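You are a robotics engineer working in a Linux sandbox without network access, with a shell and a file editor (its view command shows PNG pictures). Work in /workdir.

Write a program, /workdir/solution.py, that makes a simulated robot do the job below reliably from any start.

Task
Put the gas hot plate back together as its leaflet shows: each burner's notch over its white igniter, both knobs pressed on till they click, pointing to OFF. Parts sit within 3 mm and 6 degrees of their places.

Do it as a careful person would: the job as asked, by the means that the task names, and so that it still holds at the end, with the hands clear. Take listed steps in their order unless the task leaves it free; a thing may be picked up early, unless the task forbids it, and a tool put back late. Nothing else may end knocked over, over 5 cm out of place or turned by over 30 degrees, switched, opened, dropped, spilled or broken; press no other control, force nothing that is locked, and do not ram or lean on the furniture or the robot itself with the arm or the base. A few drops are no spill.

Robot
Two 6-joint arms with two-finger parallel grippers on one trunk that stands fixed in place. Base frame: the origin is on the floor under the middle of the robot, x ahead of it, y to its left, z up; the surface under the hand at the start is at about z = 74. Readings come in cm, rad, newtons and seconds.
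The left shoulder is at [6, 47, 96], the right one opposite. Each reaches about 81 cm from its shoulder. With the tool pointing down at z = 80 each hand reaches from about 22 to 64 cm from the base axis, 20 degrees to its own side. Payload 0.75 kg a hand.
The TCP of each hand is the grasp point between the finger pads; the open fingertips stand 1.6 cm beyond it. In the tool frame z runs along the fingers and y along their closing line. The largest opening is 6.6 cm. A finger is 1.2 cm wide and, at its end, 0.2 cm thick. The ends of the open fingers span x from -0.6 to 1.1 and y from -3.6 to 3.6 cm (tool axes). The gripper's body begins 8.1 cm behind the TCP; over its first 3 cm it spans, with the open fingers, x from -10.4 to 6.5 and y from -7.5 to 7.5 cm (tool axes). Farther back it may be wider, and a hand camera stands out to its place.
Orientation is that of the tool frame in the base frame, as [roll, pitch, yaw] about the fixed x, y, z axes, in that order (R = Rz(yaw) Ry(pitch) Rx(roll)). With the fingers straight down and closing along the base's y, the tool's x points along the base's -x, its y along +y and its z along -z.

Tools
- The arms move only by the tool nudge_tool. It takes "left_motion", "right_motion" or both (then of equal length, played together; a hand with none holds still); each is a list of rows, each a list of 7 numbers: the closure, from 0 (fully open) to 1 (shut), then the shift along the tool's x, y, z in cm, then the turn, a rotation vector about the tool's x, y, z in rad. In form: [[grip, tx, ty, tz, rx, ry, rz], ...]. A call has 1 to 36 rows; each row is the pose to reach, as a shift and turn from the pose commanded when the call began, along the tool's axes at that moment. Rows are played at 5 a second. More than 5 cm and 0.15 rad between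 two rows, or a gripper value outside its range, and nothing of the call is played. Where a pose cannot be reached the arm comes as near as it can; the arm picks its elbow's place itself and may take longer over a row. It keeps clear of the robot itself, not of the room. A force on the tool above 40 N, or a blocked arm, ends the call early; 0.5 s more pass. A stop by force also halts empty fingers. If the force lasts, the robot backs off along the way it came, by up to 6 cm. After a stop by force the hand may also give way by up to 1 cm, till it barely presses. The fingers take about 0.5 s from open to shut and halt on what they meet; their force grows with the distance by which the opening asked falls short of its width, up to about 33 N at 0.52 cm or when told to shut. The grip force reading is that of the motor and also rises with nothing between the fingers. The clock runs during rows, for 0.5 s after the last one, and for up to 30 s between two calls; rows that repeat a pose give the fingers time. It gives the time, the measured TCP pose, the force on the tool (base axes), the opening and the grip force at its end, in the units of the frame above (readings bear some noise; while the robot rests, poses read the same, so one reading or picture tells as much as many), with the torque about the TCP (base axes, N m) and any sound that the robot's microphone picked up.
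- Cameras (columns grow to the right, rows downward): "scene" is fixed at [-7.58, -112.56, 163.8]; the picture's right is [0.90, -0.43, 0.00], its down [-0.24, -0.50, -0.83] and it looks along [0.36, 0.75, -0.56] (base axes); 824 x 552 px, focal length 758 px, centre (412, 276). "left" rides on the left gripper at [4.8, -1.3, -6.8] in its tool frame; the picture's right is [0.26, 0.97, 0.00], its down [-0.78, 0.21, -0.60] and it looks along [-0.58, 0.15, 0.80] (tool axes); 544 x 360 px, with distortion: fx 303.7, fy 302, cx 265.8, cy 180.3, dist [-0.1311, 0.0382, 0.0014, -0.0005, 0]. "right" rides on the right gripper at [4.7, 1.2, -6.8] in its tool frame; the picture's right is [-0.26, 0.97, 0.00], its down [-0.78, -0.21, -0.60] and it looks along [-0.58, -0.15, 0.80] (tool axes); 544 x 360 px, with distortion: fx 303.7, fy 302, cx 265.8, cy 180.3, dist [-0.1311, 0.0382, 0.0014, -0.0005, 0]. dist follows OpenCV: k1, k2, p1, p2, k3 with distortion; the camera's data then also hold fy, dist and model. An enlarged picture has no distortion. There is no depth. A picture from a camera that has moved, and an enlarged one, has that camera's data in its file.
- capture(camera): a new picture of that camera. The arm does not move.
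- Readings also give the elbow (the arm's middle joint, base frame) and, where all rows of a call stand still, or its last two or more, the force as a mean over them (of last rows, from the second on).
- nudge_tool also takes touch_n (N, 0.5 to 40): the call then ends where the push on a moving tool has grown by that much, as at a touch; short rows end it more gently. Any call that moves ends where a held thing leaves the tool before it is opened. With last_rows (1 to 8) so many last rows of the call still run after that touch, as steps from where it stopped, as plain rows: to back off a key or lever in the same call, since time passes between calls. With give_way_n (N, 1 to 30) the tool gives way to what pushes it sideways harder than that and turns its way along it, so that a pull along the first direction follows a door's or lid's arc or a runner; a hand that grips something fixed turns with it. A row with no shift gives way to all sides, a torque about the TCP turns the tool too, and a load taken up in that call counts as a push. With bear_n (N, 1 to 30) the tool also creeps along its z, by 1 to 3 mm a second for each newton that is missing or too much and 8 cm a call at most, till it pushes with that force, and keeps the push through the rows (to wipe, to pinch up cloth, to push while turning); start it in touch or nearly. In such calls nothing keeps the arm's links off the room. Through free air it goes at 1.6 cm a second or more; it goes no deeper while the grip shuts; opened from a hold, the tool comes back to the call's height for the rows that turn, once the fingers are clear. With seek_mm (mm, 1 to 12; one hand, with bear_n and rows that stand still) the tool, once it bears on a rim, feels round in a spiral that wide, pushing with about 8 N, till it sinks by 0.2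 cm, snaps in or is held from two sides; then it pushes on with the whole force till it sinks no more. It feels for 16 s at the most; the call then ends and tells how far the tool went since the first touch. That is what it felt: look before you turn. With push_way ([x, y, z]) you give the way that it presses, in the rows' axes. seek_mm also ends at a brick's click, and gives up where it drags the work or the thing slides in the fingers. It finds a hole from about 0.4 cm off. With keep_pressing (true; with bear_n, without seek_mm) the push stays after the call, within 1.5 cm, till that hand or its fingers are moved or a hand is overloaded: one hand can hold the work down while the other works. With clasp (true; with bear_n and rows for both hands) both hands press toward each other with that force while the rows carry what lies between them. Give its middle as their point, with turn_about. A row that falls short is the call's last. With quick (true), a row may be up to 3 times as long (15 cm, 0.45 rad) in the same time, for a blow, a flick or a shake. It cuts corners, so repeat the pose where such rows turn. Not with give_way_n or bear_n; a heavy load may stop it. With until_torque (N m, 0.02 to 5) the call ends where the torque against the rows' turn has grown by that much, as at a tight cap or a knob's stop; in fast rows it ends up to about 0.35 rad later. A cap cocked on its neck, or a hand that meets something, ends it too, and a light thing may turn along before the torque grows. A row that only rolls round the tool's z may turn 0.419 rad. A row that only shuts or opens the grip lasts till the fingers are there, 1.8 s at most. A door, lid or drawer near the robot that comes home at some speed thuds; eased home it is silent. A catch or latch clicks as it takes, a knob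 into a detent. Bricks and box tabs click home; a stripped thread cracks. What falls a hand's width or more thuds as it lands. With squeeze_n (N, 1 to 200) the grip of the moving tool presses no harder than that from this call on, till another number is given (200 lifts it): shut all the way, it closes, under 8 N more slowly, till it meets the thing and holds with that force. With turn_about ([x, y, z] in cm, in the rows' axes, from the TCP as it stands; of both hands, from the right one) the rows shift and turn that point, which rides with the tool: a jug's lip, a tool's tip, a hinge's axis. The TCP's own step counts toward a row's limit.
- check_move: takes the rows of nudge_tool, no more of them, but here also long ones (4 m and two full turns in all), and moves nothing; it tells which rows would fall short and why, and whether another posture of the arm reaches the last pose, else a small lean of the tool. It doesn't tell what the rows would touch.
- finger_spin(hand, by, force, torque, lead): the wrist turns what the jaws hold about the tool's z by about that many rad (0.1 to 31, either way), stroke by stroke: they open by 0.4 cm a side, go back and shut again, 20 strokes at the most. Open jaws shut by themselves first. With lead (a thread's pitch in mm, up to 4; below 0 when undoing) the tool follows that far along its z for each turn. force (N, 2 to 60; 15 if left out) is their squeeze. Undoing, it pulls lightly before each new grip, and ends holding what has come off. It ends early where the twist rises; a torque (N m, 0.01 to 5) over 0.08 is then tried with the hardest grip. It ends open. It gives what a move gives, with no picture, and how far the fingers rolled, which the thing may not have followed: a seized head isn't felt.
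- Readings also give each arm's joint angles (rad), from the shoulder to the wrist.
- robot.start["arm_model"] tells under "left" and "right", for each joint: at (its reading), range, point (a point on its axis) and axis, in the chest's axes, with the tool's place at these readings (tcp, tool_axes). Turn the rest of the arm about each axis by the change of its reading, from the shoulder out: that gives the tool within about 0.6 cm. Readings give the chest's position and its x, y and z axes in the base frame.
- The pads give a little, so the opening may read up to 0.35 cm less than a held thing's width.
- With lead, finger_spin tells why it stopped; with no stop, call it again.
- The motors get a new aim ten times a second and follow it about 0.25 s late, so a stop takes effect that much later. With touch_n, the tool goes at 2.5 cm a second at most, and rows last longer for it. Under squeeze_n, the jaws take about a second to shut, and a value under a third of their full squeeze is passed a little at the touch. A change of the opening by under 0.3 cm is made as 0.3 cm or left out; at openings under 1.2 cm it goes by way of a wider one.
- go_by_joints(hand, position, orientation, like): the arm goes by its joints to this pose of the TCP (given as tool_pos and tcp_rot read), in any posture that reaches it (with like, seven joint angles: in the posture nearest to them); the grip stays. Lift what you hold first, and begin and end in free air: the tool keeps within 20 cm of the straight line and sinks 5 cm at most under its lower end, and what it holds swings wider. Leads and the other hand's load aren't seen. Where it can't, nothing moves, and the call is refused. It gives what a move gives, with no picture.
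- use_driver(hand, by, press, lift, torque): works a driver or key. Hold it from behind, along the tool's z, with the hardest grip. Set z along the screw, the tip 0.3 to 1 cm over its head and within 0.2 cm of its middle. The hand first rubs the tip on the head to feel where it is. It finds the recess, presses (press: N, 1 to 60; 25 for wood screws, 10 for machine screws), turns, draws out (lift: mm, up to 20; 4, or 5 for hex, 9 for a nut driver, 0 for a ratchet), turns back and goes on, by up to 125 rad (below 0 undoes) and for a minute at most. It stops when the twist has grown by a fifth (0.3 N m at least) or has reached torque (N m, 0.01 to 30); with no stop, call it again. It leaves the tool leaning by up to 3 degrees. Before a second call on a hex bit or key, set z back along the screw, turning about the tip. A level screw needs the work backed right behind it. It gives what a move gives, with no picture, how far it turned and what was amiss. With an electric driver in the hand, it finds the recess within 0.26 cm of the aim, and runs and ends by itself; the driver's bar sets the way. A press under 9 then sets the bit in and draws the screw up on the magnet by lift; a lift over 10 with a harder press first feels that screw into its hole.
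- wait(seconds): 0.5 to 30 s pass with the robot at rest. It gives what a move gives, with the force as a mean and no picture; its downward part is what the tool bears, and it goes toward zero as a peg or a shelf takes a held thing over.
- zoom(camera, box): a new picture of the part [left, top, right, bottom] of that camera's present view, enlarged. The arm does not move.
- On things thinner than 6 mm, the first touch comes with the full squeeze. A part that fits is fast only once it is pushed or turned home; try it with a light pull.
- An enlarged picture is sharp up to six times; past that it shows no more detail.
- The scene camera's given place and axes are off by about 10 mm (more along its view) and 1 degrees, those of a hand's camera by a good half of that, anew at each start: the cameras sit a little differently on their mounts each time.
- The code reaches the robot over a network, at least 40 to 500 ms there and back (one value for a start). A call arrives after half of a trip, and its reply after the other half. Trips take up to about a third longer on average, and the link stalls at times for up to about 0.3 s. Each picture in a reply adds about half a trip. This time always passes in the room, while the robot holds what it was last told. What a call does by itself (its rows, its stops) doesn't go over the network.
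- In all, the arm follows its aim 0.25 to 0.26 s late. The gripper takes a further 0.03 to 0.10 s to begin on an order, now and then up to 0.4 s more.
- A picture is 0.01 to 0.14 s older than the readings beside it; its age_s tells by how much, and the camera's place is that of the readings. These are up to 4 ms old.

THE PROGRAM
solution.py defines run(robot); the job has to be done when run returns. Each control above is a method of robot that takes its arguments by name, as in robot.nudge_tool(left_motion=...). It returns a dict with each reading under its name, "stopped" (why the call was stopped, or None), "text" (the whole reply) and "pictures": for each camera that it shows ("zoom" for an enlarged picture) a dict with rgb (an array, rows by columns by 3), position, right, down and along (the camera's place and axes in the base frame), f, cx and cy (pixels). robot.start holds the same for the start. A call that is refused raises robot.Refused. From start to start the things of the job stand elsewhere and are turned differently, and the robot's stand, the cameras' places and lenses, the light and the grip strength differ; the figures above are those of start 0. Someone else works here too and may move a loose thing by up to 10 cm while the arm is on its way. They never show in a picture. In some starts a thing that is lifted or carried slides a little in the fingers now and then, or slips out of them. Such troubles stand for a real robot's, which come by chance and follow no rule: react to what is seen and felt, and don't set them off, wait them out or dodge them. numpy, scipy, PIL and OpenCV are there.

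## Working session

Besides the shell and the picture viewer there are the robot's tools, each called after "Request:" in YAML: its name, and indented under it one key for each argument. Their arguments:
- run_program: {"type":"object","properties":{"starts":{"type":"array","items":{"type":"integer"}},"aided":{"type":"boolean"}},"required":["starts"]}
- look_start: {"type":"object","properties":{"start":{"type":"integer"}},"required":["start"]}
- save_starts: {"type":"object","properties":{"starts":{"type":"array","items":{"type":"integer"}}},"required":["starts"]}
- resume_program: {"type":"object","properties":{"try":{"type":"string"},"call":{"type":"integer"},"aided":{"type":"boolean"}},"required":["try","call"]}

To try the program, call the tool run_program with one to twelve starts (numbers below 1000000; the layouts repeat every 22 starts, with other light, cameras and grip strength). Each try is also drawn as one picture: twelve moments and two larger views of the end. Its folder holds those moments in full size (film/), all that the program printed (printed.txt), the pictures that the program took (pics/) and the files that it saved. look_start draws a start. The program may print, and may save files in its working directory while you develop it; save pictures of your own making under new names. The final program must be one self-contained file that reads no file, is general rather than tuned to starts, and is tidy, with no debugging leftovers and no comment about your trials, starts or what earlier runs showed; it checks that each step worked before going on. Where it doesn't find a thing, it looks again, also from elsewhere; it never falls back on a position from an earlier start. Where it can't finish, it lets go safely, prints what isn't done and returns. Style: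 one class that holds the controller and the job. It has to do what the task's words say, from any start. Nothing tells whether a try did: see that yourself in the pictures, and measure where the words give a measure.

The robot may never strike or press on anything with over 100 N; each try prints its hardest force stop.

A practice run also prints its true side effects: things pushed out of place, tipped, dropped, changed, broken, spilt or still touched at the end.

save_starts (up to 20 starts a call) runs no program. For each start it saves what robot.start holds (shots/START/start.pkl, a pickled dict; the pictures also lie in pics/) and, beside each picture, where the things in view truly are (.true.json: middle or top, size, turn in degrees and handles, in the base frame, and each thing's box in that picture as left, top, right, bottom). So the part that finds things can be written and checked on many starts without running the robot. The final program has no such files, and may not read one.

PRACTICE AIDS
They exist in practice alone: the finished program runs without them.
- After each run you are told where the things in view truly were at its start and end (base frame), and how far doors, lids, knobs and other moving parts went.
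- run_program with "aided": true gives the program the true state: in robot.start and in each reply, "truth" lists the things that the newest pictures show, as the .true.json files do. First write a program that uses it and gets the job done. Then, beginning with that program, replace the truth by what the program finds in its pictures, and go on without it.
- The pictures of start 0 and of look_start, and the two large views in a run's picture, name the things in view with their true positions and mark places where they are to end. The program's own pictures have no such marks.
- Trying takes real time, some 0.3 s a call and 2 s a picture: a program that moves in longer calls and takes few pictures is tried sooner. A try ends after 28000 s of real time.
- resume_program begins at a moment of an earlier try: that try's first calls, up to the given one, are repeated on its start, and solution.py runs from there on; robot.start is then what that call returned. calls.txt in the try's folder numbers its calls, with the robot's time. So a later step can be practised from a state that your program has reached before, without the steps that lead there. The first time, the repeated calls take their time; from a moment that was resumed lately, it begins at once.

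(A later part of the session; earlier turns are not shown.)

```bash
cd /workdir; cat src/d_maps.py
```

```text
# ---------------------------------------------------------------- maps of the table from above

CELL = 0.25
MAP_X, MAP_Y = np.meshgrid(np.arange(10, 100, CELL), np.arange(-80, 80, CELL), indexing="ij")


def cells_of(points):
    return (np.clip((points[..., X] - MAP_X[0, 0]) / CELL + 0.5, 0, MAP_X.shape[0] - 1).astype(int),
            np.clip((points[..., Y] - MAP_Y[0, 0]) / CELL + 0.5, 0, MAP_Y.shape[1] - 1).astype(int))


def distance_from(pose):
    return np.hypot(MAP_X - pose[X, 3], MAP_Y - pose[Y, 3])


def widen(heights, radius):
    size = 2 * round(radius / CELL) + 1
    return cv2.dilate(heights, cv2.getStructuringElement(cv2.MORPH_ELLIPSE, (size, size)))


def beyond_board(board, points):
    """How far points lie outside the board's edge; below zero on it."""
    return (np.abs(apply(inv(board), points)[..., :2]) - BOARD_HALF).max(-1)


def from_above(view, height, plate=None):
    """The picture laid on the map at that height, and where it shows anything that the plate doesn't hide."""
    points = np.dstack(np.broadcast_arrays(MAP_X, MAP_Y, height))
    seen = in_sight(view, points)
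    if plate is not None:
        eye = (inv(plate) @ view.pose)[:3, 3]
        seen[seen] = cast(PLATE_BODY, eye, apply(inv(plate), points[seen]) - eye)[0] > 0.99
    return sample(view.image, pixels_of(view, points)), seen


def mosaic(views, height, plate):
    """Map of the logarithms of red, green and blue, each place mostly from the nearest view."""
    total, weights = np.full(MAP_X.shape + (3,), 4.5e-9), np.full(MAP_X.shape + (1,), 1e-9)
    for view in views:
        colours, seen = from_above(view, height, plate)
        weight = (seen * np.exp(-(distance_from(view.pose) / 11) ** 2))[..., None]
        total, weights = total + weight * np.log(colours + 8), weights + weight
    return total / weights


def heights_of(shape, pose, radius):
    """Map of the height of a shape's upper side; zero beside it."""
    near = distance_from(pose) < radius
    eye = pose[:3, 3] + [0, 0, 1000]
    rays = np.c_[MAP_X[near], MAP_Y[near], np.full(near.sum(), pose[Z, 3])] - eye
    depth, _ = cast(shape.hull, apply(inv(pose), eye[None])[0], rays @ pose[:3, :3])
    heights = np.zeros(MAP_X.shape, np.float32)
    heights[near] = np.maximum(eye[Z] - 1000 * depth, 0)
    return heights


def best_matches(evidence, shape, material, yaws, count, area=True):
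    """Poses in the area at which the evidence for a shape's material stands out most from what is beside it."""
    radius = np.ceil(norm(shape.edges[:, :2], axis=1).max() + 2)
    steps = np.arange(-radius, radius + CELL / 2, CELL)
    rays = np.c_[tuple(grid(steps, steps, [-1000]))]
    merit, best_yaw = np.full(MAP_X.shape, -np.inf), np.zeros(MAP_X.shape)
    for yaw in yaws:
        inside = cast(shape, np.array([0, 0, 1000]), rays @ turn(Z, yaw)[:3, :3])[1] == material
        inside = np.float32(inside).reshape(len(steps), -1)
        beside = widen(inside, 1.5) - widen(inside, 0.25)
        match = cv2.filter2D(np.float32(evidence), -1, inside / inside.sum() - beside / beside.sum())
        merit, best_yaw = np.maximum(merit, match), np.where(match > merit, yaw, best_yaw)
    merit = np.where(area & (merit == cv2.dilate(merit, np.ones((13, 13)))), merit, 0)
    cells = zip(*np.unravel_index(np.argsort(-merit, axis=None)[:count], merit.shape))
    return [shift(MAP_X[cell], MAP_Y[cell], 0) @ turn(Z, best_yaw[cell]) for cell in cells if merit[cell] > 0.05]


def find_plate(view, top):
    """The best fit of the plate in one view, given roughly the height of its top."""
    colours, seen = from_above(view, top)
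    red, green, blue = np.moveaxis(colours + 1, -1, 0)
    evidence = seen * np.where((red > 1.3 * green) & (red > 1.15 * blue) & (green < 1.25 * blue), 1, -1)
    fits = [Record(score=0, count=0)]
    for spot in best_matches(evidence, PLATE_BODY, RED, DEG * np.arange(0, 180, 4), 3):
        for flip, rise in zip(*grid([0, np.pi], [0, -1.5, 1.5])):
            pose = slide_onto_edges(PLATE, shift(0, 0, top + rise) @ spot @ turn(Z, flip), view, 40)
            fits.append(fit(PLATE, pose, [view], [3, 3, 3, 0.1, 0.1, 0.2], (1.5, 1.2, *WIDE)))
        if any(result.score > 0.7 and result.count > 200 for result in fits):
            break
    return max(fits, key=lambda result: result.score * result.count)


def find_board(views, plate):
    """The pose of the wooden board, by its warm colour against the table's; None if it doesn't show."""
    level = plate[Z, 3] - PLATE_HEIGHT
    colours = mosaic(views, level, plate)
    warmth = colours[..., 0] - colours[..., 2]
    warmth = np.clip(warmth - np.median(warmth[(distance_from(plate) < 30) & (warmth != 0)]), -0.5, 0)
    spots = best_matches(warmth, BOARD, WOOD, DEG * np.arange(-8, 9, 1), 1, distance_from(plate) < 20)
    return shift(0, 0, level) @ spots[0] if spots else None


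TINTS = {BLACK: (-0.35, -0.35, -0.3), BRASS: (0, 1, -1), STEEL: (-1, 0, 1)}


def recognise(kind, spot, views, others):
    """The best fit of a part that lies about at a spot, level or tipped over an edge."""
    middle = spot @ shift(0, 0, kind.height / 2)
    views = [view for view in views if in_sight(view, apply(middle, ring(min(kind.radius, 2), 0, 6))).all()]
    views = sorted(views, key=lambda view: norm((view.pose - spot)[:3, 3]))[:3]
    tipping = min(BOARD_THICKNESS / kind.radius, 0.55)
    best = Record(score=0)
    for tip in (np.eye(4), *turn(Y, [-tipping, tipping]), *turn(X, [-tipping, tipping])):
        for yaw in np.arange(0, 360, 45) * DEG if kind is KNOB else [0]:
            pose = shift(*middle[:3, 3]) @ tip @ turn(Z, yaw_of(spot) + yaw) @ shift(0, 0, -kind.height / 2)
            found = fit(kind.shape, pose, views, [1, 1, 0.4, 0.15, 0.15, 0.3], WIDE, others)
            if kind.material == BRASS and found.score > 0.3:
                pose = face_notch(kind, found.pose, views)
                found = fit(kind.shape, pose, views, [0.3, 0.3, 0.3, 0.1, 0.1, 0.1], NARROW, others)
            found.score *= min(found.count / 40, 1)
            best = max(best, found, key=lambda result: result.score)
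        if best.score > 0.8:
            break
    return best
```

```bash
cd /workdir; sed -n 1,400p src/e_job.py
```

```text
# ---------------------------------------------------------------- the job

UP = np.array([0.0, 0.0, 1.0])
PAD = shift(PAD_X, 0, 1.0)
RUN_UP = DEG * np.array([0.7, 1.6, 1.5, 1.2, 1.6, 1.2])
SEEN = 0.55


def log(*a): #DBG
    with open("log.txt", "a") as f: print(*a, file=f) #DBG
class Trouble(Exception):
    """A step did not go as planned."""


class Stopped(Trouble):
    """The robot ended a motion on its force reading, which the joints' friction alone can bring about."""


class PlateMoved(Trouble):
    """The hot plate does not show where it stood."""


def middle_of(part):
    return (part.pose @ shift(0, 0, part.kind.height / 2))[:3, 3]


class HotPlateJob:
    """Drives both arms through the steps of the leaflet."""

    def __init__(self, robot):
        self.robot, self.state = robot, robot.start
        self.plate, self.board, self.parts = None, None, []
        self.seats = [Record(kind=kind, pose=shift(0, y, 0) @ kind.seat, part=None, done=False) for kind, y in STEPS]
        self.clicks = 0
        self.arms = []
        for name, side in (("left", LEFT), ("right", RIGHT)):
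            arm = Record(name=name, side=side, offsets=np.zeros(6), base=np.zeros(3), mount=MOUNT[side],
                         opening=FULL_OPENING, part=None, lag=np.zeros(6), sense=np.ones(6), up=UP,
                         in_step=False, parked=False)
            self.read(arm)
            arm.aim = arm.joints
            self.arms.append(arm)

    # ------------------------------------------------------------ readings

    def read(self, arm):
        pose = shift(*self.state[f"{arm.name}_tool_pos"])
        pose[:3, :3] = Rotation.from_euler("xyz", self.state[f"{arm.name}_tcp_rot"]).as_matrix()
        arm.joints, arm.width = inverse(arm.side, pose), self.state[f"{arm.name}_grip_width"]

    @staticmethod
    def tool_at(arm, joints):
        return shift(*arm.base) @ forward(arm.side, joints + arm.offsets)

    def tool(self, arm):
        """Where the tool truly is."""
        return self.tool_at(arm, arm.joints)

    @staticmethod
    def solve(arm, tool):
        """The joint readings at which the tool is truly at this pose."""
        return inverse(arm.side, shift(*-arm.base) @ tool) - arm.offsets

    def look(self, arm, around=None, radius=0.0):
        """A picture from the hand camera, enlarged around a point if one is given."""
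        if around is None:
            picture = self.robot.capture(camera=arm.name)["pictures"][arm.name]
        else:
            local = apply(inv(self.tool(arm) @ arm.mount), around[None])[0]
            size = np.array(arm.size[::-1])
            half = size / 2 * np.clip(2 * radius * arm.lens.focal[1] / max(local[Z], 1) / size[1], 0.36, 0.98)
            middle = np.clip(project(arm.lens, local), half, size - half)
            box = np.r_[middle - half, middle + half]
            picture = self.robot.zoom(camera=arm.name, box=box.round().astype(int).tolist())["pictures"]["zoom"]
        lens = Record(focal=np.array([picture["f"], picture.get("fy", picture["f"])]),
                      centre=np.array([picture["cx"], picture["cy"]]) - 0.5,
                      distortion=np.array(picture.get("dist", np.zeros(5)), float))
        image = np.float32(picture["rgb"])
        if around is None:
            arm.lens, arm.size = lens, image.shape[:2]
        return Record(image=image, lens=lens, pose=self.tool(arm) @ arm.mount, arm=arm, joints=arm.joints,
                      free=free_of_fingers(image.shape, lens, arm.mount, arm.width))

    # ------------------------------------------------------------ motion

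    def play(self, arm, waypoints):
        """Runs the arm through these joint angles, in rows short enough for the robot."""
        path = [arm.aim]
        for joints in waypoints:
            poses = forward(arm.side, np.linspace(path[-1], joints, 9))
            moves = 8 * to_vector(inv(poses[:-1]) @ poses[1:])
            rows = 1 + int(max(norm(moves[:, :3], axis=1).max() / 3.5, norm(moves[:, 3:], axis=1).max() / 0.12))
            path += list(np.linspace(path[-1], joints, rows + 1)[1:])
        closure = 1 - arm.opening / FULL_OPENING
        arm.parked = False
        for first in range(0, len(path) - 1, 30):
            stretch = np.array(path[first:first + 31])
            poses = forward(arm.side, stretch)
            rows = [[closure, *row] for row in to_vector(inv(poses[0]) @ poses[1:]).tolist()]
            self.state = self.robot.nudge_tool(**{f"{arm.name}_motion": rows})
            self.read(arm)
            self.clicks += bool(re.search("heard.*(snap|click)", self.state["text"]))
            if "heard" in self.state["text"]: log("      " + re.search("heard.*", self.state["text"])[0]) #DBG
            miss, stopped = to_vector(inv(poses[-1]) @ forward(arm.side, arm.joints)), self.state["stopped"]
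            if stopped or norm(miss[:3]) > 8 or norm(miss[3:]) > 0.2:
                log("      STOP", stopped, arm.joints.round(2), self.state[arm.name + "_ft_force"], sys._getframe(1).f_code.co_name, sys._getframe(2).f_code.co_name) #DBG
                arm.aim, arm.in_step = arm.joints, False
                if stopped and "force" in stopped:
                    raise Stopped(f"the {arm.name} arm was stopped by force")
                raise Trouble(f"the {arm.name} arm stopped: {stopped or 'it fell short'}")
            arm.aim = stretch[-1]

    def get_in_step(self, arm):
        """Rows count from the robot's commanded pose; one absolute move makes that known again."""
        if not arm.in_step:
            pose = forward(arm.side, arm.aim)
            self.state = self.robot.go_by_joints(
                hand=arm.name, position=pose[:3, 3].tolist(), like=np.insert(arm.aim, 2, 0).tolist(),
                orientation=Rotation.from_matrix(pose[:3, :3]).as_euler("xyz").tolist())
            self.read(arm)
            arm.in_step = not self.state["stopped"]

    def set_opening(self, arm, opening):
        arm.opening = min(opening, FULL_OPENING)
        self.play(arm, [arm.aim] * 3)

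    def travel(self, arm, tool):
        """Brings the tool to a pose through free air, with the other arm out of the way."""
        for other in self.arms:
            if other is not arm and not other.parked:
                self.park(other)
        self.fly(arm, self.solve(arm, tool))

    def park(self, arm):
        self.fly(arm, inverse(arm.side, shift(27, -55 * arm.side, 104) @ hand_pose(np.pi, 0)))
        arm.parked = True

    def fly(self, arm, joints):
        """Goes to a posture, lifting the shoulder wherever things are near."""
        hull = hand_hull(arm.side, arm.width)[0]
        if arm.part:
            hull = np.vstack([hull, apply(inv(arm.grasp), arm.part.kind.shape.edges[::5, :3])])
        heights, band = self.flying_heights(), FRICTION * [0, 1, 1, 0, 0, 0]
        for attempt in range(12):
            path = np.linspace(arm.joints, joints, 2 + int(np.abs(joints - arm.joints) @ [25, 25, 15, 8, 8, 6]))
            for _ in range(3):
                points = apply(self.tool_at(arm, path), hull)
                lever = norm(points[..., :2] - shoulder(arm.side)[:2], axis=-1)
                lacking = (heights[cells_of(points)] + min(attempt, 4) - points[..., Z]) / np.maximum(lever, 25)
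                path[:, 1] -= maximum_filter1d(np.clip(lacking.max(1), 0, 0.2), 7)
            with suppress(Stopped):
                path = [path[0], path[0], *path, path[-1]] - SAG - band
                self.play(arm, [*path, *[joints - SAG + band] * 3])
                return self.get_in_step(arm)
        raise Trouble(f"the {arm.name} arm is blocked")

    @staticmethod
    def lead(arm, direction):
        """How far the aim must lie ahead of the joints: going down (1), at rest (0) or going up (-1)."""
        return direction * arm.sense * FRICTION - SAG + arm.lag

    def line_up(self, arm, goal):
        """Comes down on a tool pose with a run-up, so that each joint's friction always acts the same way."""
        joints = self.solve(arm, goal)
        start = joints - arm.sense * RUN_UP
        self.play(arm, [start + self.lead(arm, -1)] * 4 + list(np.linspace(start, joints, 11) + self.lead(arm, 1)))
        return joints - arm.joints

    def settle_over(self, arm, target, probes, tolerance):
        """Lines the tool up until the probes (tool frame) lie over their places.

        target() looks and gives the tool pose that is wanted; the last one is returned.
        """
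        goal, arm.lag = target(), np.zeros(6)
        arm.sense = np.where(self.solve(arm, shift(*-arm.up) @ goal) < self.solve(arm, goal), -1, 1)
        arm.sense[[1, 2, 4]] = 1, 1, -1
        for attempt in range(10):
            if self.solve(arm, goal)[2] < JOINT_LOW[2] + 0.3:
                break
            with suppress(Stopped):
                error = self.line_up(arm, goal)
                goal = target()
                miss = norm(np.cross(apply(self.tool(arm), probes) - apply(goal, probes), arm.up), axis=1).max()
                log(f"      settle {attempt} miss {miss:.2f} h {self.height_over(arm, goal):.2f} err", np.round(error / DEG, 2)) #DBG
                if miss < tolerance * (1 + 0.15 * attempt) and abs(self.height_over(arm, goal)) < 0.45:
                    return goal
                arm.lag = np.clip(arm.lag + error * (0.4 if attempt else 0.7), -2 * DEG, 2 * DEG)
        raise Trouble(f"the {arm.name} hand could not be lined up")

    def glide(self, arm, goal, heights, direction):
        """Moves the tool along its way of approach, to these heights over a pose."""
        self.play(arm, self.solve(arm, shift(*np.outer(arm.up, heights)) @ goal) + self.lead(arm, direction))

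    def height_over(self, arm, goal):
        return (self.tool(arm) - goal)[:3, 3] @ arm.up

    def aimed_height(self, arm, goal):
        return (self.tool_at(arm, arm.aim - self.lead(arm, 1)) - goal)[:3, 3] @ arm.up

    def lower(self, arm, goal, beyond=0.5):
        """Lowers the tool onto a pose, aiming at most so far beyond it; gives the height that is left."""
        aim = self.aimed_height(arm, goal)
        limit = aim - self.height_over(arm, goal) - beyond
        with suppress(Stopped):
            while aim > limit and self.height_over(arm, goal) > 0.07:
                end = max(aim - max(self.height_over(arm, goal) - 0.12, 0.2), limit)
                self.glide(arm, goal, np.linspace(aim, end, 2 + int((aim - end) / 0.25))[1:], 1)
                aim = end
                log("      lower", round(aim, 2), (self.tool(arm) - goal)[:3, 3].round(2), self.state[arm.name + "_ft_force"]) #DBG
        return self.height_over(arm, goal)

    def press(self, arm, goal):
        """Pushes ever harder until a click is heard."""
        aim, clicks = self.aimed_height(arm, goal), self.clicks
        with suppress(Stopped):
            while aim > -3.5 and self.clicks == clicks:
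                aim -= 0.3
                self.glide(arm, goal, [aim + 0.15, aim], 1)
                log("      press", round(aim, 2), (self.tool(arm) - goal)[:3, 3].round(2), self.state[arm.name + "_ft_force"]) #DBG

    def rise(self, arm, height):
        goal = shift(*height * arm.up) @ self.tool(arm)
        for _ in range(4):
            with suppress(Stopped):
                start = min(self.height_over(arm, goal), 0)
                return self.glide(arm, goal, np.linspace(start, 0, 2 + int(-start / 0.5)), -1)
        raise Trouble(f"the {arm.name} hand is stuck")

    # ------------------------------------------------------------ room

    def terrain(self, without=None):
        """Map of the height of the things on the table, the leaflets behind it and the robot's platform."""
        heights = np.full(MAP_X.shape, self.board[Z, 3])
        if without is not None:
            up, origin = without.pose[:3, 2:].T
            underside = origin[Z] - ((MAP_X - origin[X]) * up[X] + (MAP_Y - origin[Y]) * up[Y]) / max(up[Z], 0.3)
            heights = np.where(distance_from(without.pose) < 6,
                               np.clip(underside, heights - BOARD_THICKNESS, heights), heights)
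        leaflets = np.minimum(TABLE_Z + 2 * (MAP_X - self.board[X, 3] - BOARD_HALF[X] - 7), TABLE_Z + 28)
        heights = np.maximum.reduce([heights, leaflets, heights_of(PLATE, self.plate, 23)])
        heights[MAP_X < 17] = shoulder(LEFT)[Z] - 12
        for part in self.parts:
            if part is not without and all(part is not arm.part for arm in self.arms):
                heights = np.maximum(heights, heights_of(part.kind.shape, part.pose, part.kind.radius + 2))
        return np.float32(heights)

    def flying_heights(self):
        if self.plate is None:
            return np.full(MAP_X.shape, TABLE_Z + 16)
        return np.maximum(widen(self.terrain(), 2.5) + 1.5, self.plate[Z, 3] + 0.5)

    def room(self, part):
        """The terrain for handling a part, widened a little and a lot."""
        heights = self.terrain(part)
        for seat in self.seats:
            heights[(distance_from(self.plate @ seat.pose) < 3.1) & (heights < self.plate[Z, 3] + 2.2)] = self.plate[Z, 3]
        return widen(heights, 0.25), widen(heights, 1.25)

    def tool_costs(self, arm, tools, opening, room):
        """Cost of tool poses by posture and by the room for the hand; infinite where they won't do."""
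        costs = strain(self.solve(arm, tools))
        good = np.isfinite(costs)
        costs[good] += 0.5 * strain(self.solve(arm, shift(0, 0, 3) @ tools[good]))
        hull, margins = hand_hull(arm.side, opening)
        extra = []
        for some in np.array_split(tools[good], good.sum() // 3000 + 1):
            points = apply(some, hull)
            cells, level = cells_of(points), points[..., Z] - margins
            tight, wide = ((level - heights[cells]).min(-1) for heights in room)
            extra.append(np.where(tight < 0, np.inf, np.clip(-2 * wide, 0, 2)))
        costs[good] += np.concatenate(extra)
        return costs

    def viewpoints(self, arm, point, distance):
        """Tool poses that aim the camera at a point from so far, their costs and their directions from it."""
        tools = hand_pose(*grid(DEG * np.arange(0, 360, 15), DEG * np.arange(-10, 61, 10)))
        sights = apply(tools @ arm.mount, np.array([[0, -0.15 * distance, distance]]))[:, 0]
        tools[:, :3, 3] = point - sights
        heights = self.flying_heights()
        costs = self.tool_costs(arm, tools, FULL_OPENING, (heights, heights))
        return tools, costs, unit((tools @ arm.mount)[:, :3, 3] - point)

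    def look_from_above(self, point, distance, count=1, radius=None):
        """Pictures of a point by the empty hand that gets there best: from above, then from the side."""
        choices = [(arm, *self.viewpoints(arm, point, distance)) for arm in self.arms if not arm.part]
        arm, tools, costs, sights = min(choices, key=lambda choice: (
            choice[2] + 8 * (1 - choice[3][:, Z])).min() + 0.3 * choice[0].parked)
        first = (costs + 8 * (1 - sights[:, Z])).argmin()
        second = (costs + 6 * np.abs(norm(sights - sights[first], axis=1) - 0.6)).argmin()
        views = []
        for index in [first, second][:count]:
            if np.isfinite(costs[index]):
                self.travel(arm, tools[index])
                views.append(self.look(arm, point, radius) if radius else self.look(arm))
        return views

    # ------------------------------------------------------------ the hot plate, and calibration on it

    def find_hot_plate(self):
        """Looks over the table with either hand until the plate shows; gives its pose."""
        top = TABLE_Z + BOARD_THICKNESS + PLATE_HEIGHT
        for x, y, heading in ((34, 14, 165), (38, 30, 180), (30, 4, 200), (40, 18, 130), (26, 20, 180)):
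            for arm in self.arms:
                if not arm.part:
                    self.travel(arm, shift(x, -arm.side * y, 106) @ hand_pose(-arm.side * heading * DEG, 0))
                    found = find_plate(self.look(arm), top)
                    if found.score > 0.65 and found.count > 200:
                        return shift(*found.pose[:3, 3]) @ turn(Z, yaw_of(found.pose))
        raise Trouble("the hot plate was not found")

    def find_mount(self, arm, images):
        arm.mount, score = fit_mount(arm.side, arm.lens, np.mean(images, 0))
        log("mount", arm.name, to_vector(inv(MOUNT[arm.side]) @ arm.mount).round(3), round(score, 2)) #DBG

    def sight_plate(self, arm):
        """The plate as the camera sees it from many postures of the arm."""
        seats = apply(self.plate, np.array([[x, y, 0] for x in (KNOB_X, BURNER_X) for y in (SEAT_Y, -SEAT_Y)]))
        seats = seats[np.argsort(norm(seats - shoulder(arm.side), axis=1))]
        postures = []
        for point, distance in ((seats[0], 30), (seats[1], 24), (seats[2], 27), (seats[:2].mean(0), 21)):
            tools, costs, _ = self.viewpoints(arm, point, distance)
            postures += list(self.solve(arm, tools[(costs < 4) & (tools[:, Z, 3] > self.plate[Z, 3] + 9)]))
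        chosen = [min(postures, key=lambda joints: abs(joints[5]))]
        while len(chosen) < 9:
            spread = norm((np.array(postures)[:, None] - chosen) * [4, 4, 2, 1.5, 1.5, 0.5], axis=2).min(1)
            chosen.append(postures[spread.argmax()])
        views, sightings = [], []
        for joints in sorted(chosen, key=lambda joints: joints[5]):
            self.travel(arm, self.tool_at(arm, joints))
            views.append(self.look(arm))
        self.find_mount(arm, [view.image for view in views])
        for view in views:
            view.pose = self.tool_at(arm, view.joints) @ arm.mount
            view.free = free_of_fingers(view.image.shape, view.lens, arm.mount, FULL_OPENING)
            found = fit(PLATE, slide_onto_edges(PLATE, self.plate, view, 60), [view],
                        [3, 3, 3, 0.1, 0.1, 0.1], (1.5, 1.2, *WIDE))
            if found.score < 0.6:
                found = find_plate(view, self.plate[Z, 3])
            log("   plate view", round(found.score, 2), found.count, to_vector(inv(self.plate) @ found.pose).round(2)) #DBG
            if found.score > 0.6 and found.count > 120:
                sightings.append((view, inv(view.pose) @ found.pose, found.certainty))
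        return sightings

    def calibrate(self):
        """Learns the plate's pose, each arm's joint offsets and each camera's place on its hand."""
        for _ in range(3):
            self.plate = self.find_hot_plate()
            self.board = self.board_under_plate()
            sightings = [self.sight_plate(arm) for arm in sorted(self.arms, key=lambda arm: arm.parked)]
            if min(map(len, sightings)) >= 5 and self.adjust(sum(sightings, [])) > 0.85:
                return
        raise Trouble("the arms could not be calibrated on the hot plate")

    def board_under_plate(self):
        """Where to look for the board: the plate stands toward its back."""
        return shift(-6.5, 0, -PLATE_HEIGHT) @ shift(*self.plate[:3, 3])

    def adjust(self, sightings):
        """Sets the plate's pose and the arms' errors to explain the sightings; gives the share explained."""
        plate, mounts = self.plate, [arm.mount for arm in self.arms]
        doubt = np.r_[5, 5, 5, 1, np.tile([0.03] * 6 + [0.25] * 3 + [0.03] * 3 + [0.004] * 3, 2)]
        noise = np.diag(np.square([0.04] * 3 + [0.002] * 3))
        weights = [inv(np.linalg.cholesky(inv(certainty + np.eye(6)) + noise)) for _, _, certainty in sightings]

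        def misfit(scaled):
            values = scaled * doubt
            self.plate = plate @ shift(*values[:3]) @ turn(Z, values[3])
            for arm, mount, own in zip(self.arms, mounts, values[4:].reshape(2, -1)):
                arm.offsets, arm.base, arm.mount = own[:6], own[6:9], from_vector(own[9:]) @ mount
            errors = [weight @ to_vector(inv(self.tool_at(view.arm, view.joints) @ view.arm.mount @ seen) @ self.plate)
                      for (view, seen, _), weight in zip(sightings, weights)]
            return np.concatenate([*errors, scaled])

        result = least_squares(misfit, np.zeros(len(doubt)), max_nfev=8)
        result = least_squares(misfit, result.x, loss="cauchy", f_scale=2.5, max_nfev=12)
        errors = misfit(result.x)[:-len(doubt)].reshape(-1, 6)
        log("calibrated", self.plate[:3, 3].round(2), round(yaw_of(self.plate) / DEG, 2), "rms", errors.std(0).round(2), len(errors)) #DBG
        for arm in self.arms: log("  ", (arm.offsets / DEG).round(2), arm.base.round(2)) #DBG
        return np.mean(norm(errors, axis=1) < 8)

    def plate_in(self, view):
        """The plate as this view shows it, which takes out what is left of the arm's errors; None if it has moved."""
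        for reaches in (NARROW, WIDE):
            found = fit(PLATE, self.plate, [view], [0.1] * 3 + [0.002] * 3, reaches, self.scenery())
            log(f"      plate {found.score:.2f} {found.count}", to_vector(inv(self.plate) @ found.pose).round(3)) #DBG
            if found.score > 0.45:
                return found.pose if found.count > 40 else self.plate
        return None

    def follow_plate(self):
        """Finds the plate again; what lies on it has gone along with it."""
        old, pose = self.plate, self.find_hot_plate()
        riders = [part for part in self.parts if part.pose[Z, 3] > old[Z, 3] - 1]
        self.plate = shift(0, 0, old[Z, 3] - pose[Z, 3]) @ pose
        for reaches in (None, WIDE):
            if reaches:
                views = [view for y in (-SEAT_Y, SEAT_Y) for view in self.look_from_above((pose @ shift(-3, y, 0))[:3, 3], 24)]
                self.plate = fit(PLATE, self.plate, views, [1, 1, 0.02, 1e-4, 1e-4, 0.05], reaches, self.scenery()).pose
            for part in riders:
                part.pose = self.plate @ inv(old) @ part.pose
```

```bash
cd /workdir; sed -n 400,800p src/e_job.py
```

```text
                part.pose = self.plate @ inv(old) @ part.pose
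            old = self.plate
        log("   FOLLOWED plate", self.plate[:3, 3].round(2), yaw_of(self.plate) / DEG) #DBG

    # ------------------------------------------------------------ measuring the parts

    def scenery(self, without=None):
        """Shapes that can hide or lie behind another."""
        things = [(part.kind.shape, part.pose) for part in self.parts if part is not without]
        return things if without is None else things + [(PLATE, self.plate)]

    def refit(self, part, views, guesses, doubt, pivot=np.eye(4)):
        """Fits a part from each guess (pose, reaches) in turn until one holds; tells whether it was seen.

        Seen along its axis a part looks much alike at two tilts, so a fit that tips it must be clearly better.
        """
        near = [thing for thing in self.scenery(part) if norm((thing[1] - part.pose)[:3, 3]) < 32]
        fits = []
        for pose, reaches in guesses:
            fits.append(fit(part.kind.shape, pose, views, doubt, reaches, near, pivot))
            fits[-1].score *= min(fits[-1].count / 25, 1)
            fits[-1].merit = fits[-1].score - 0.9 * min(tilt_of(inv(part.pose) @ fits[-1].pose), 0.2)
            if fits[-1].merit > 0.78:
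                break
        found = max(fits, key=lambda result: result.merit)
        self.dump(part, views, doubt, pivot, near, found) #DBG
        if found.score > SEEN:
            spin = yaw_of(inv(found.pose) @ part.pose) if part.kind.turns > 4 else 0
            part.pose = found.pose @ turn(Z, spin)
        self.show(views[-1], part, f"{part.kind.name} {found.score:.2f} {found.count} n{len(fits)}") #DBG
        return found.score > SEEN

    def track(self, part, view, doubt):
        def guesses():
            yield part.pose, NARROW
            yield part.pose, WIDE
            yield slide_onto_edges(part.kind.shape, part.pose, view, 60), WIDE

        return self.refit(part, [view], guesses(), doubt)

    def study(self, part):
        """Looks closely at a part from two sides; tells whether it is there."""
        kind = part.kind
        views = self.look_from_above(middle_of(part), 17 + kind.radius, 2, kind.radius + 2)
        if not views or not self.refit(part, views, [(part.pose, WIDE)], [1, 1, 1, 0.3, 0.3, 0.3]):
            return False
        if kind.material == BRASS:
            part.pose = face_notch(kind, part.pose, views)
        level = tilt_of(part.pose) < (2 if kind is GRATE else 8) * DEG
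        if level:
            part.pose = shift(*part.pose[:3, 3]) @ turn(Z, yaw_of(part.pose))
        tipping = 0.002 if level else 0.1
        return self.refit(part, views, [(part.pose, NARROW)], [0.3, 0.3, 0.3, tipping, tipping, 0.1])

    def measure_held(self, arm, view):
        """Learns how the part lies in the fingers."""
        part, tool, pivot = arm.part, self.tool(arm), arm.planned @ PAD
        tries = [(0, 0, 0), (0, 0, .15), (0, 0, -.15), (0, .2, 0), (0, -.2, 0), (.2, 0, 0), (-.2, 0, 0)]
        poses = [tool @ PAD @ from_vector(arm.slip + [0, 0, 0, *angles]) @ inv(pivot) for angles in tries]
        part.pose = poses[0]
        if not self.refit(part, [view], [(poses[0], NARROW)] + [(pose, WIDE) for pose in poses],
                          [0.2, 0.04, 0.2, 0.03, 0.06, 0.06], pivot):
            raise Trouble(f"the {part.kind.name} has slipped")
        arm.grasp = inv(part.pose) @ tool
        slip = to_vector(inv(PAD) @ inv(arm.grasp) @ pivot) * [1, 0, 1, 1, 1, 1]
        log(f"      held width {arm.width}", to_vector(inv(PAD) @ inv(arm.grasp) @ pivot).round(3)) #DBG
        if norm((slip - arm.slip) * [1, 1, 1, 4, 4, 4]) > 0.3:
            arm.slip = slip

    def is_seated(self, seat, plate):
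        """Whether the part, as last measured, sits in its place."""
        kind = seat.kind
        error = inv(plate @ seat.pose) @ seat.part.pose
        period = 2 * np.pi / kind.turns
        yaw = 0 if kind.turns > 4 else (yaw_of(error) + period / 2) % period - period / 2
        log(f"      seat error", error[:3, 3].round(2), f"tilt {tilt_of(error) / DEG:.1f} yaw {yaw / DEG:.1f}") #DBG
        return (norm(error[:2, 3]) < 0.24 and abs(error[Z, 3]) < 0.22 and tilt_of(error) < 3.5 * DEG
                and abs(yaw) < 4.8 * DEG and (kind is not KNOB or seat.part.clicked))

    # ------------------------------------------------------------ searching

    def ground(self):
        """Map of the height at which a loose part would lie."""
        return np.maximum(self.board[Z, 3], heights_of(PLATE_BODY, self.plate, 23))

    def around_board(self):
        return beyond_board(self.board, np.dstack([MAP_X, MAP_Y, 0 * MAP_X])) < 4

    def survey(self, area, distance=31):
        """Pictures that between them show the area of the map."""
        views, unseen, ground = [], area.astype(np.float32), self.ground()
        for _ in range(12):
            if unseen.sum() < 0.02 * area.sum():
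                break
            cell = np.unravel_index((cv2.blur(unseen, (81, 101)) * cv2.blur(unseen, (9, 9))).argmax(), unseen.shape)
            point = np.array([MAP_X[cell], MAP_Y[cell], ground[cell]])
            unseen[distance_from(shift(*point)) < 6] = 0
            for view in self.look_from_above(point, distance):
                views.append(view)
                unseen[from_above(view, ground, self.plate)[1] & (distance_from(view.pose) < 22)] = 0
        self.dump_survey(views) #DBG
        return views

    def take_stock(self):
        """Finds the board and the parts on it."""
        self.board = self.board_under_plate()
        for distance in (31, 27):
            views = self.survey(self.around_board() & (self.ground() < self.plate[Z, 3] - 1), distance)
            board = find_board(views, self.plate)
            if board is not None:
                self.board = board
                return self.add_missing_parts(views, self.around_board())
        raise Trouble("the board was not found")

    def search(self, area, distance):
        self.add_missing_parts(self.survey(area, distance), area)

    def add_missing_parts(self, views, area):
        ground = self.ground()
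        for kind in (GRATE, PAN, LARGE_BURNER, SMALL_BURNER, LARGE_CAP, SMALL_CAP, KNOB):
            missing = sum(seat.kind is kind for seat in self.seats) - sum(part.kind is kind for part in self.parts)
            if not missing:
                continue
            evidence = mosaic(views, ground + 0.65 * kind.height, self.plate) @ TINTS[kind.material]
            yaws = DEG * np.arange(0, 90, 4) if kind is GRATE else [0]
            fits = []
            for spot in best_matches(evidence, kind.shape, kind.material, yaws, 8, area):
                spot[Z, 3] = ground[cells_of(spot[:3, 3])]
                rivals = [part.pose for part in self.parts if part.kind.material == kind.material]
                rivals += [found.pose for found in fits]
                if sum(found.score > 0.8 for found in fits) < missing and all(
                        norm((pose - spot)[:3, 3]) > kind.radius for pose in rivals):
                    found = recognise(kind, spot, views, [(PLATE, self.plate), *self.scenery()])
                    fits += [found] if found.score > 0.6 else []
            for found in sorted(fits, key=lambda found: -found.score)[:missing]:
                self.parts.append(Record(kind=kind, pose=found.pose, clicked=False))
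                log(f"   found {kind.name} {found.score:.2f}", found.pose[:3, 3].round(1), f"tilt {tilt_of(found.pose) / DEG:.0f} yaw {yaw_of(found.pose) / DEG:.0f}") #DBG

    # ------------------------------------------------------------ planning

    def turned_seats(self, seat):
        return self.plate @ seat.pose @ turn(Z, np.arange(seat.kind.turns) * 2 * np.pi / seat.kind.turns)

    def free_spots(self, part):
        """Poses on the board where the part can be laid down."""
        kind = part.kind
        yaws = [0] if kind.turns > 4 else np.arange(12) * 30 * DEG / kind.turns
        x, y, yaw = grid(np.arange(-16, 17, 2), np.arange(-42, 43, 2.5), yaws)
        spots = self.board @ shift(x, y, 0) @ turn(Z, yaw)
        points = apply(spots, kind.shape.edges[::len(kind.shape.edges) // 120, :3])
        clear = widen(self.terrain(part), 1.25)[cells_of(points)] < self.board[Z, 3] + 0.1
        return spots[(clear & (beyond_board(self.board, points) < -0.4)).all(1)]

    def seat_costs(self, arm, seat, hands, opening, room):
        """Tool poses that seat a part held by each of the grasps, level or a little tipped, and their costs."""
        tips = np.reshape(seat.kind.tips, (-1, 1, 1))
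        tools = (shift(0, 0, seat.kind.radius * tips) @ self.turned_seats(seat)[:, None] @ hands
                 @ PAD @ turn(Y, tips) @ inv(PAD))
        costs = self.tool_costs(arm, tools, opening, room) + 12 * tips
        return tools.reshape(-1, len(hands), 4, 4), costs.reshape(-1, len(hands))

    def plan(self, part, seat, regrasp_cost):
        """How to take the part: the arm, the grip and the grasp, and the spot to set it down at first, if any."""
        room = self.room(part)
        ways = [Record(arm=arm, grip=grip,
                       take=grip.costs + self.tool_costs(arm, part.pose @ grip.hands, grip.opening, room),
                       put=self.seat_costs(arm, seat, grip.hands, grip.opening, room)[1].min(0))
                for arm in self.arms for grip in part.kind.grips]
        options = [((way.take + way.put).min(), way, (way.take + way.put).argmin(), None) for way in ways]

        def by_way_of(spots, way, end):
            """Each of some good grasps for one end of the way, with its cost for each spot."""
            for index in np.argsort(end)[:150:len(end) // 400 + 1]:
                if np.isfinite(end[index]):
                    tools = shift(0, 0, -0.1) @ spots @ way.grip.hands[index]
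                    yield index, end[index] + self.tool_costs(way.arm, tools, way.grip.opening, room)

        if min(option[0] for option in options) > regrasp_cost + 2 and len(spots := self.free_spots(part)):
            onward = np.full(len(spots), np.inf)
            for way in ways:
                for _, costs in by_way_of(spots, way, way.put + way.grip.costs):
                    onward = np.minimum(onward, costs)
            onward += regrasp_cost + 0.01 * norm((spots - part.pose)[:, :2, 3], axis=1)
            options += [((costs + onward).min(), way, index, spots[(costs + onward).argmin()])
                        for way in ways for index, costs in by_way_of(spots, way, way.take)]
        cost, way, index, spot = min(options, key=lambda option: option[0])
        log(f"   plan cost {cost:.1f} {way.arm.name} w{way.grip.width} lean {np.arcsin(way.grip.hands[index][2, 0]) / DEG:.0f}", None if spot is None else spot[:2, 3], np.round([o[0] for o in options[:len(ways)]], 1)) #DBG
        if not np.isfinite(cost):
            raise Trouble(f"the {part.kind.name} cannot be brought to its place")
        return way.arm, way.grip, way.grip.hands[index], spot

    def room_for_held(self, arm):
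        """The room with a little allowance, since a part never lies in the fingers quite as planned."""
        return [heights - 0.3 for heights in self.room(arm.part)]

    @staticmethod
    def best_for_held(arm, tools, costs):
        """The held part's pose at the best of these tool poses."""
        if not np.isfinite(costs).any():
            raise Trouble(f"the {arm.part.kind.name} cannot be put down as it is held")
        return tools.reshape(-1, 4, 4)[costs.argmin()] @ inv(arm.grasp)

    # ------------------------------------------------------------ handling

    def pick(self, arm, part, grip, grasp):
        """Takes a part with the tool at this pose in its frame, and lifts it."""
        kind = part.kind
        hover = kind.height + 1.0 - min(grasp[Z, 3] - TIP_Z, 1)
        arm.up = part.pose[:3, Z] if tilt_of(part.pose) > 10 * DEG else UP

        def target():
            view = self.look(arm, middle_of(part), kind.radius + 1.5)
            if not self.track(part, view, [0.3, 0.3, 0.1, 0.004, 0.004, 0.03]):
                raise Trouble(f"the {kind.name} is no longer where it lay")
            return shift(*hover * arm.up) @ part.pose @ grasp

        self.travel(arm, shift(*(hover + 1.5) * arm.up) @ part.pose @ grasp)
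        goal = shift(*-hover * arm.up) @ self.settle_over(arm, target, PAD[None, :3, 3], 0.14)
        self.set_opening(arm, grip.opening)
        if self.lower(arm, goal) > 0.35:
            raise Trouble(f"the fingers did not get down around the {kind.name}")
        log("   at grasp", to_vector(inv(goal) @ self.tool(arm)).round(3)) #DBG
        slip = to_vector(inv(self.tool(arm) @ PAD) @ goal @ PAD) * [1, 0, 1, 0, 1, 0]
        self.set_opening(arm, 0)
        log("   width", arm.width) #DBG
        if abs(arm.width - grip.width) > 0.45:
            raise Trouble(f"the fingers did not close on the {kind.name}")
        arm.part, arm.grip, arm.planned, arm.grasp, arm.slip, arm.up = part, grip, grasp, grasp, slip, UP
        part.clicked = False
        self.rise(arm, 3)
        self.measure_held(arm, self.look(arm))

    def hold_over(self, arm, seat):
        """Lines the held part up just over its seat; gives the tool pose that seats it, or None if the plate has moved."""
        kind = seat.kind
        hover = kind.entry + 0.8
        choices = self.seat_costs(arm, seat, arm.grasp[None], arm.grip.opening, self.room_for_held(arm))
        place = inv(self.plate) @ self.best_for_held(arm, *choices)
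        log(f"   place tip {tilt_of(place) / DEG:.0f}", self.solve(arm, self.plate @ place @ arm.grasp).round(2)) #DBG

        def target():
            view = self.look(arm)
            self.measure_held(arm, view)
            plate = self.plate_in(view)
            if plate is None:
                raise PlateMoved("the hot plate is no longer where it stood")
            return shift(0, 0, hover) @ plate @ place @ arm.grasp

        probes = ring(kind.radius if kind.turns <= 4 else 0, 0, 4)
        self.travel(arm, shift(0, 0, hover + 2.5) @ self.plate @ place @ arm.grasp)
        return shift(0, 0, -hover) @ self.settle_over(arm, target, apply(inv(arm.grasp), probes), 0.07)

    def put_on(self, arm, seat):
        """Sets the held part into its seat and lets go."""
        for _ in range(4):
            try:
                goal = self.hold_over(arm, seat)
            except PlateMoved:
                self.follow_plate()
                continue
            clicks = self.clicks
            if self.lower(arm, goal, 0.7) < 0.28:
                if seat.kind is KNOB:
                    if self.clicks == clicks:
                        self.press(arm, goal)
                    arm.part.clicked = self.clicks > clicks
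                return self.release(arm)
            log("   NOT IN") #DBG
            self.rise(arm, 2.5)
        raise Trouble(f"the {seat.kind.name} does not go into its place")

    def lay_down(self, arm, spot=None):
        """Lays the held part on the board, on the nearest free spot if none is given."""
        if spot is None:
            tools = self.free_spots(arm.part) @ arm.grasp
            costs = self.tool_costs(arm, tools, arm.grip.opening, self.room_for_held(arm))
            spot = self.best_for_held(arm, tools, costs + 0.1 * norm((tools - self.tool(arm))[:, :2, 3], axis=1))
        goal = spot @ arm.grasp
        self.travel(arm, shift(0, 0, 4) @ goal)
        self.settle_over(arm, lambda: shift(0, 0, 1.5) @ goal, PAD[None, :3, 3], 0.4)
        self.lower(arm, shift(0, 0, -0.1) @ goal)
        self.release(arm)

    def release(self, arm):
        """Takes the push out of the joints, lets go and draws the hand back."""
        part, arm.part = arm.part, None
        self.play(arm, [arm.joints + self.lead(arm, 0)])
        if part:
            part.pose = self.tool(arm) @ inv(arm.grasp)
        self.set_opening(arm, arm.grip.opening if part else arm.width + 1)
        self.rise(arm, 4)
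        self.set_opening(arm, FULL_OPENING)
        arm.up = UP

    # ------------------------------------------------------------ the steps

    def choose_part(self, seat):
        """Gives the seat the nearest part of its kind, measured afresh."""
        area = self.around_board()
        for distance in (27, 31, 24, 34, None):
            free = [part for part in self.parts if part.kind is seat.kind
                    and all(other is seat or other.part is not part for other in self.seats)]
            if free:
                seat.part = min(free, key=lambda part: norm((part.pose - self.plate @ seat.pose)[:3, 3]))
                if self.study(seat.part):
                    return
                if distance == 27:
                    area = distance_from(seat.part.pose) < 11 + seat.kind.radius
                self.parts = [part for part in self.parts if part is not seat.part]
            if distance:
                self.search(area, distance)
            area = self.around_board()
        raise Trouble(f"no {seat.kind.name} was found")

    def check(self, arm, seat):
        """Whether the picture from where the hand let go shows the part in its seat."""
        view = self.look(arm)
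        plate = self.plate_in(view)
        return plate is not None and self.track(seat.part, view, [0.3, 0.3, 0.3, 0.04, 0.04, 0.06]) and self.is_seated(seat, plate)

    def recover(self):
        """Leaves both hands empty, open and in free air."""
        for arm in self.arms:
            if arm.part and arm.width > min(arm.grip.width - 0.45, 0.5):
                with suppress(Trouble):
                    self.lay_down(arm)
            if arm.part or arm.opening < FULL_OPENING:
                with suppress(Trouble):
                    self.release(arm)

    def install(self, seat):
        """Carries out one step of the leaflet, trying again after any trouble."""
        regrasp_cost = 4
        for _ in range(9):
            try:
                self.choose_part(seat)
                if self.is_seated(seat, self.plate):
                    return True
                arm, grip, grasp, spot = self.plan(seat.part, seat, regrasp_cost)
                self.pick(arm, seat.part, grip, grasp)
                if spot is not None:
                    self.lay_down(arm, spot)
                    regrasp_cost += 5
                    continue
                self.put_on(arm, seat)
                if self.check(arm, seat):
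                    return True
                self.note("check failed") #DBG
            except (Trouble, self.robot.Refused) as trouble:
                print(f"{seat.kind.name}: {trouble}")
                log(f"   TROUBLE {trouble}") #DBG
                self.recover()
        return False

    def run(self):
        try:
            for arm in self.arms:
                self.park(arm)
            self.calibrate()
            self.take_stock()
            for seat in self.seats:
                log("==", seat.kind.name, seat.pose[Y, 3], self.state["time"]) #DBG
                seat.done = self.install(seat)
                if not seat.done:
                    break
        except (Trouble, self.robot.Refused) as trouble:
            print(trouble)
        self.recover()
        for arm in self.arms:
            with suppress(Trouble, self.robot.Refused):
                self.park(arm)
        left = [seat.kind.name for seat in self.seats if not seat.done]
        print("Not done: " + ", ".join(left) if left else "The hot plate is together.")
    def note(self, text): #DBG
        log("   NOTE", text); print(text) #DBG
    def show(self, view, part, text): #DBG
        self.shown = getattr(self, "shown", 0) + 1 #DBG
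        log(f"      [fit{self.shown}] {text}", part.pose[:3, 3].round(2), f"tilt {tilt_of(part.pose) / DEG:.1f} yaw {yaw_of(part.pose) / DEG:.1f}") #DBG
    def pack(self, views): #DBG
        return [dict(png=cv2.imencode(".png", np.uint8(v.image))[1], lens=v.lens, pose=v.pose, free=np.packbits(v.free), mount=v.arm.mount, width=v.arm.width) for v in views] #DBG
    def dump(self, part, views, doubt, pivot, near, found): #DBG
        names = lambda shape: next((k.name for k, _ in STEPS if k.shape is shape), "plate") #DBG
        pickle.dump(dict(kind=part.kind.name, guess=part.pose, views=self.pack(views), doubt=doubt, pivot=pivot, near=[(names(a), b) for a, b in near], found=found), open(f"fit{getattr(self, 'shown', 0) + 1:03d}.pkl", "wb")) #DBG
    def dump_survey(self, views): #DBG
        self.surveys = getattr(self, "surveys", 0) + 1 #DBG
        log("   SURVEY", self.surveys, len(views)) #DBG
        pickle.dump(dict(views=self.pack(views), plate=self.plate, parts=[(p.kind.name, p.pose) for p in self.parts], board=self.board), open(f"survey{self.surveys}.pkl", "wb")) #DBG


def run(robot):
    np.set_printoptions(precision=3, suppress=True, linewidth=170) #DBG
    HotPlateJob(robot).run()
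```

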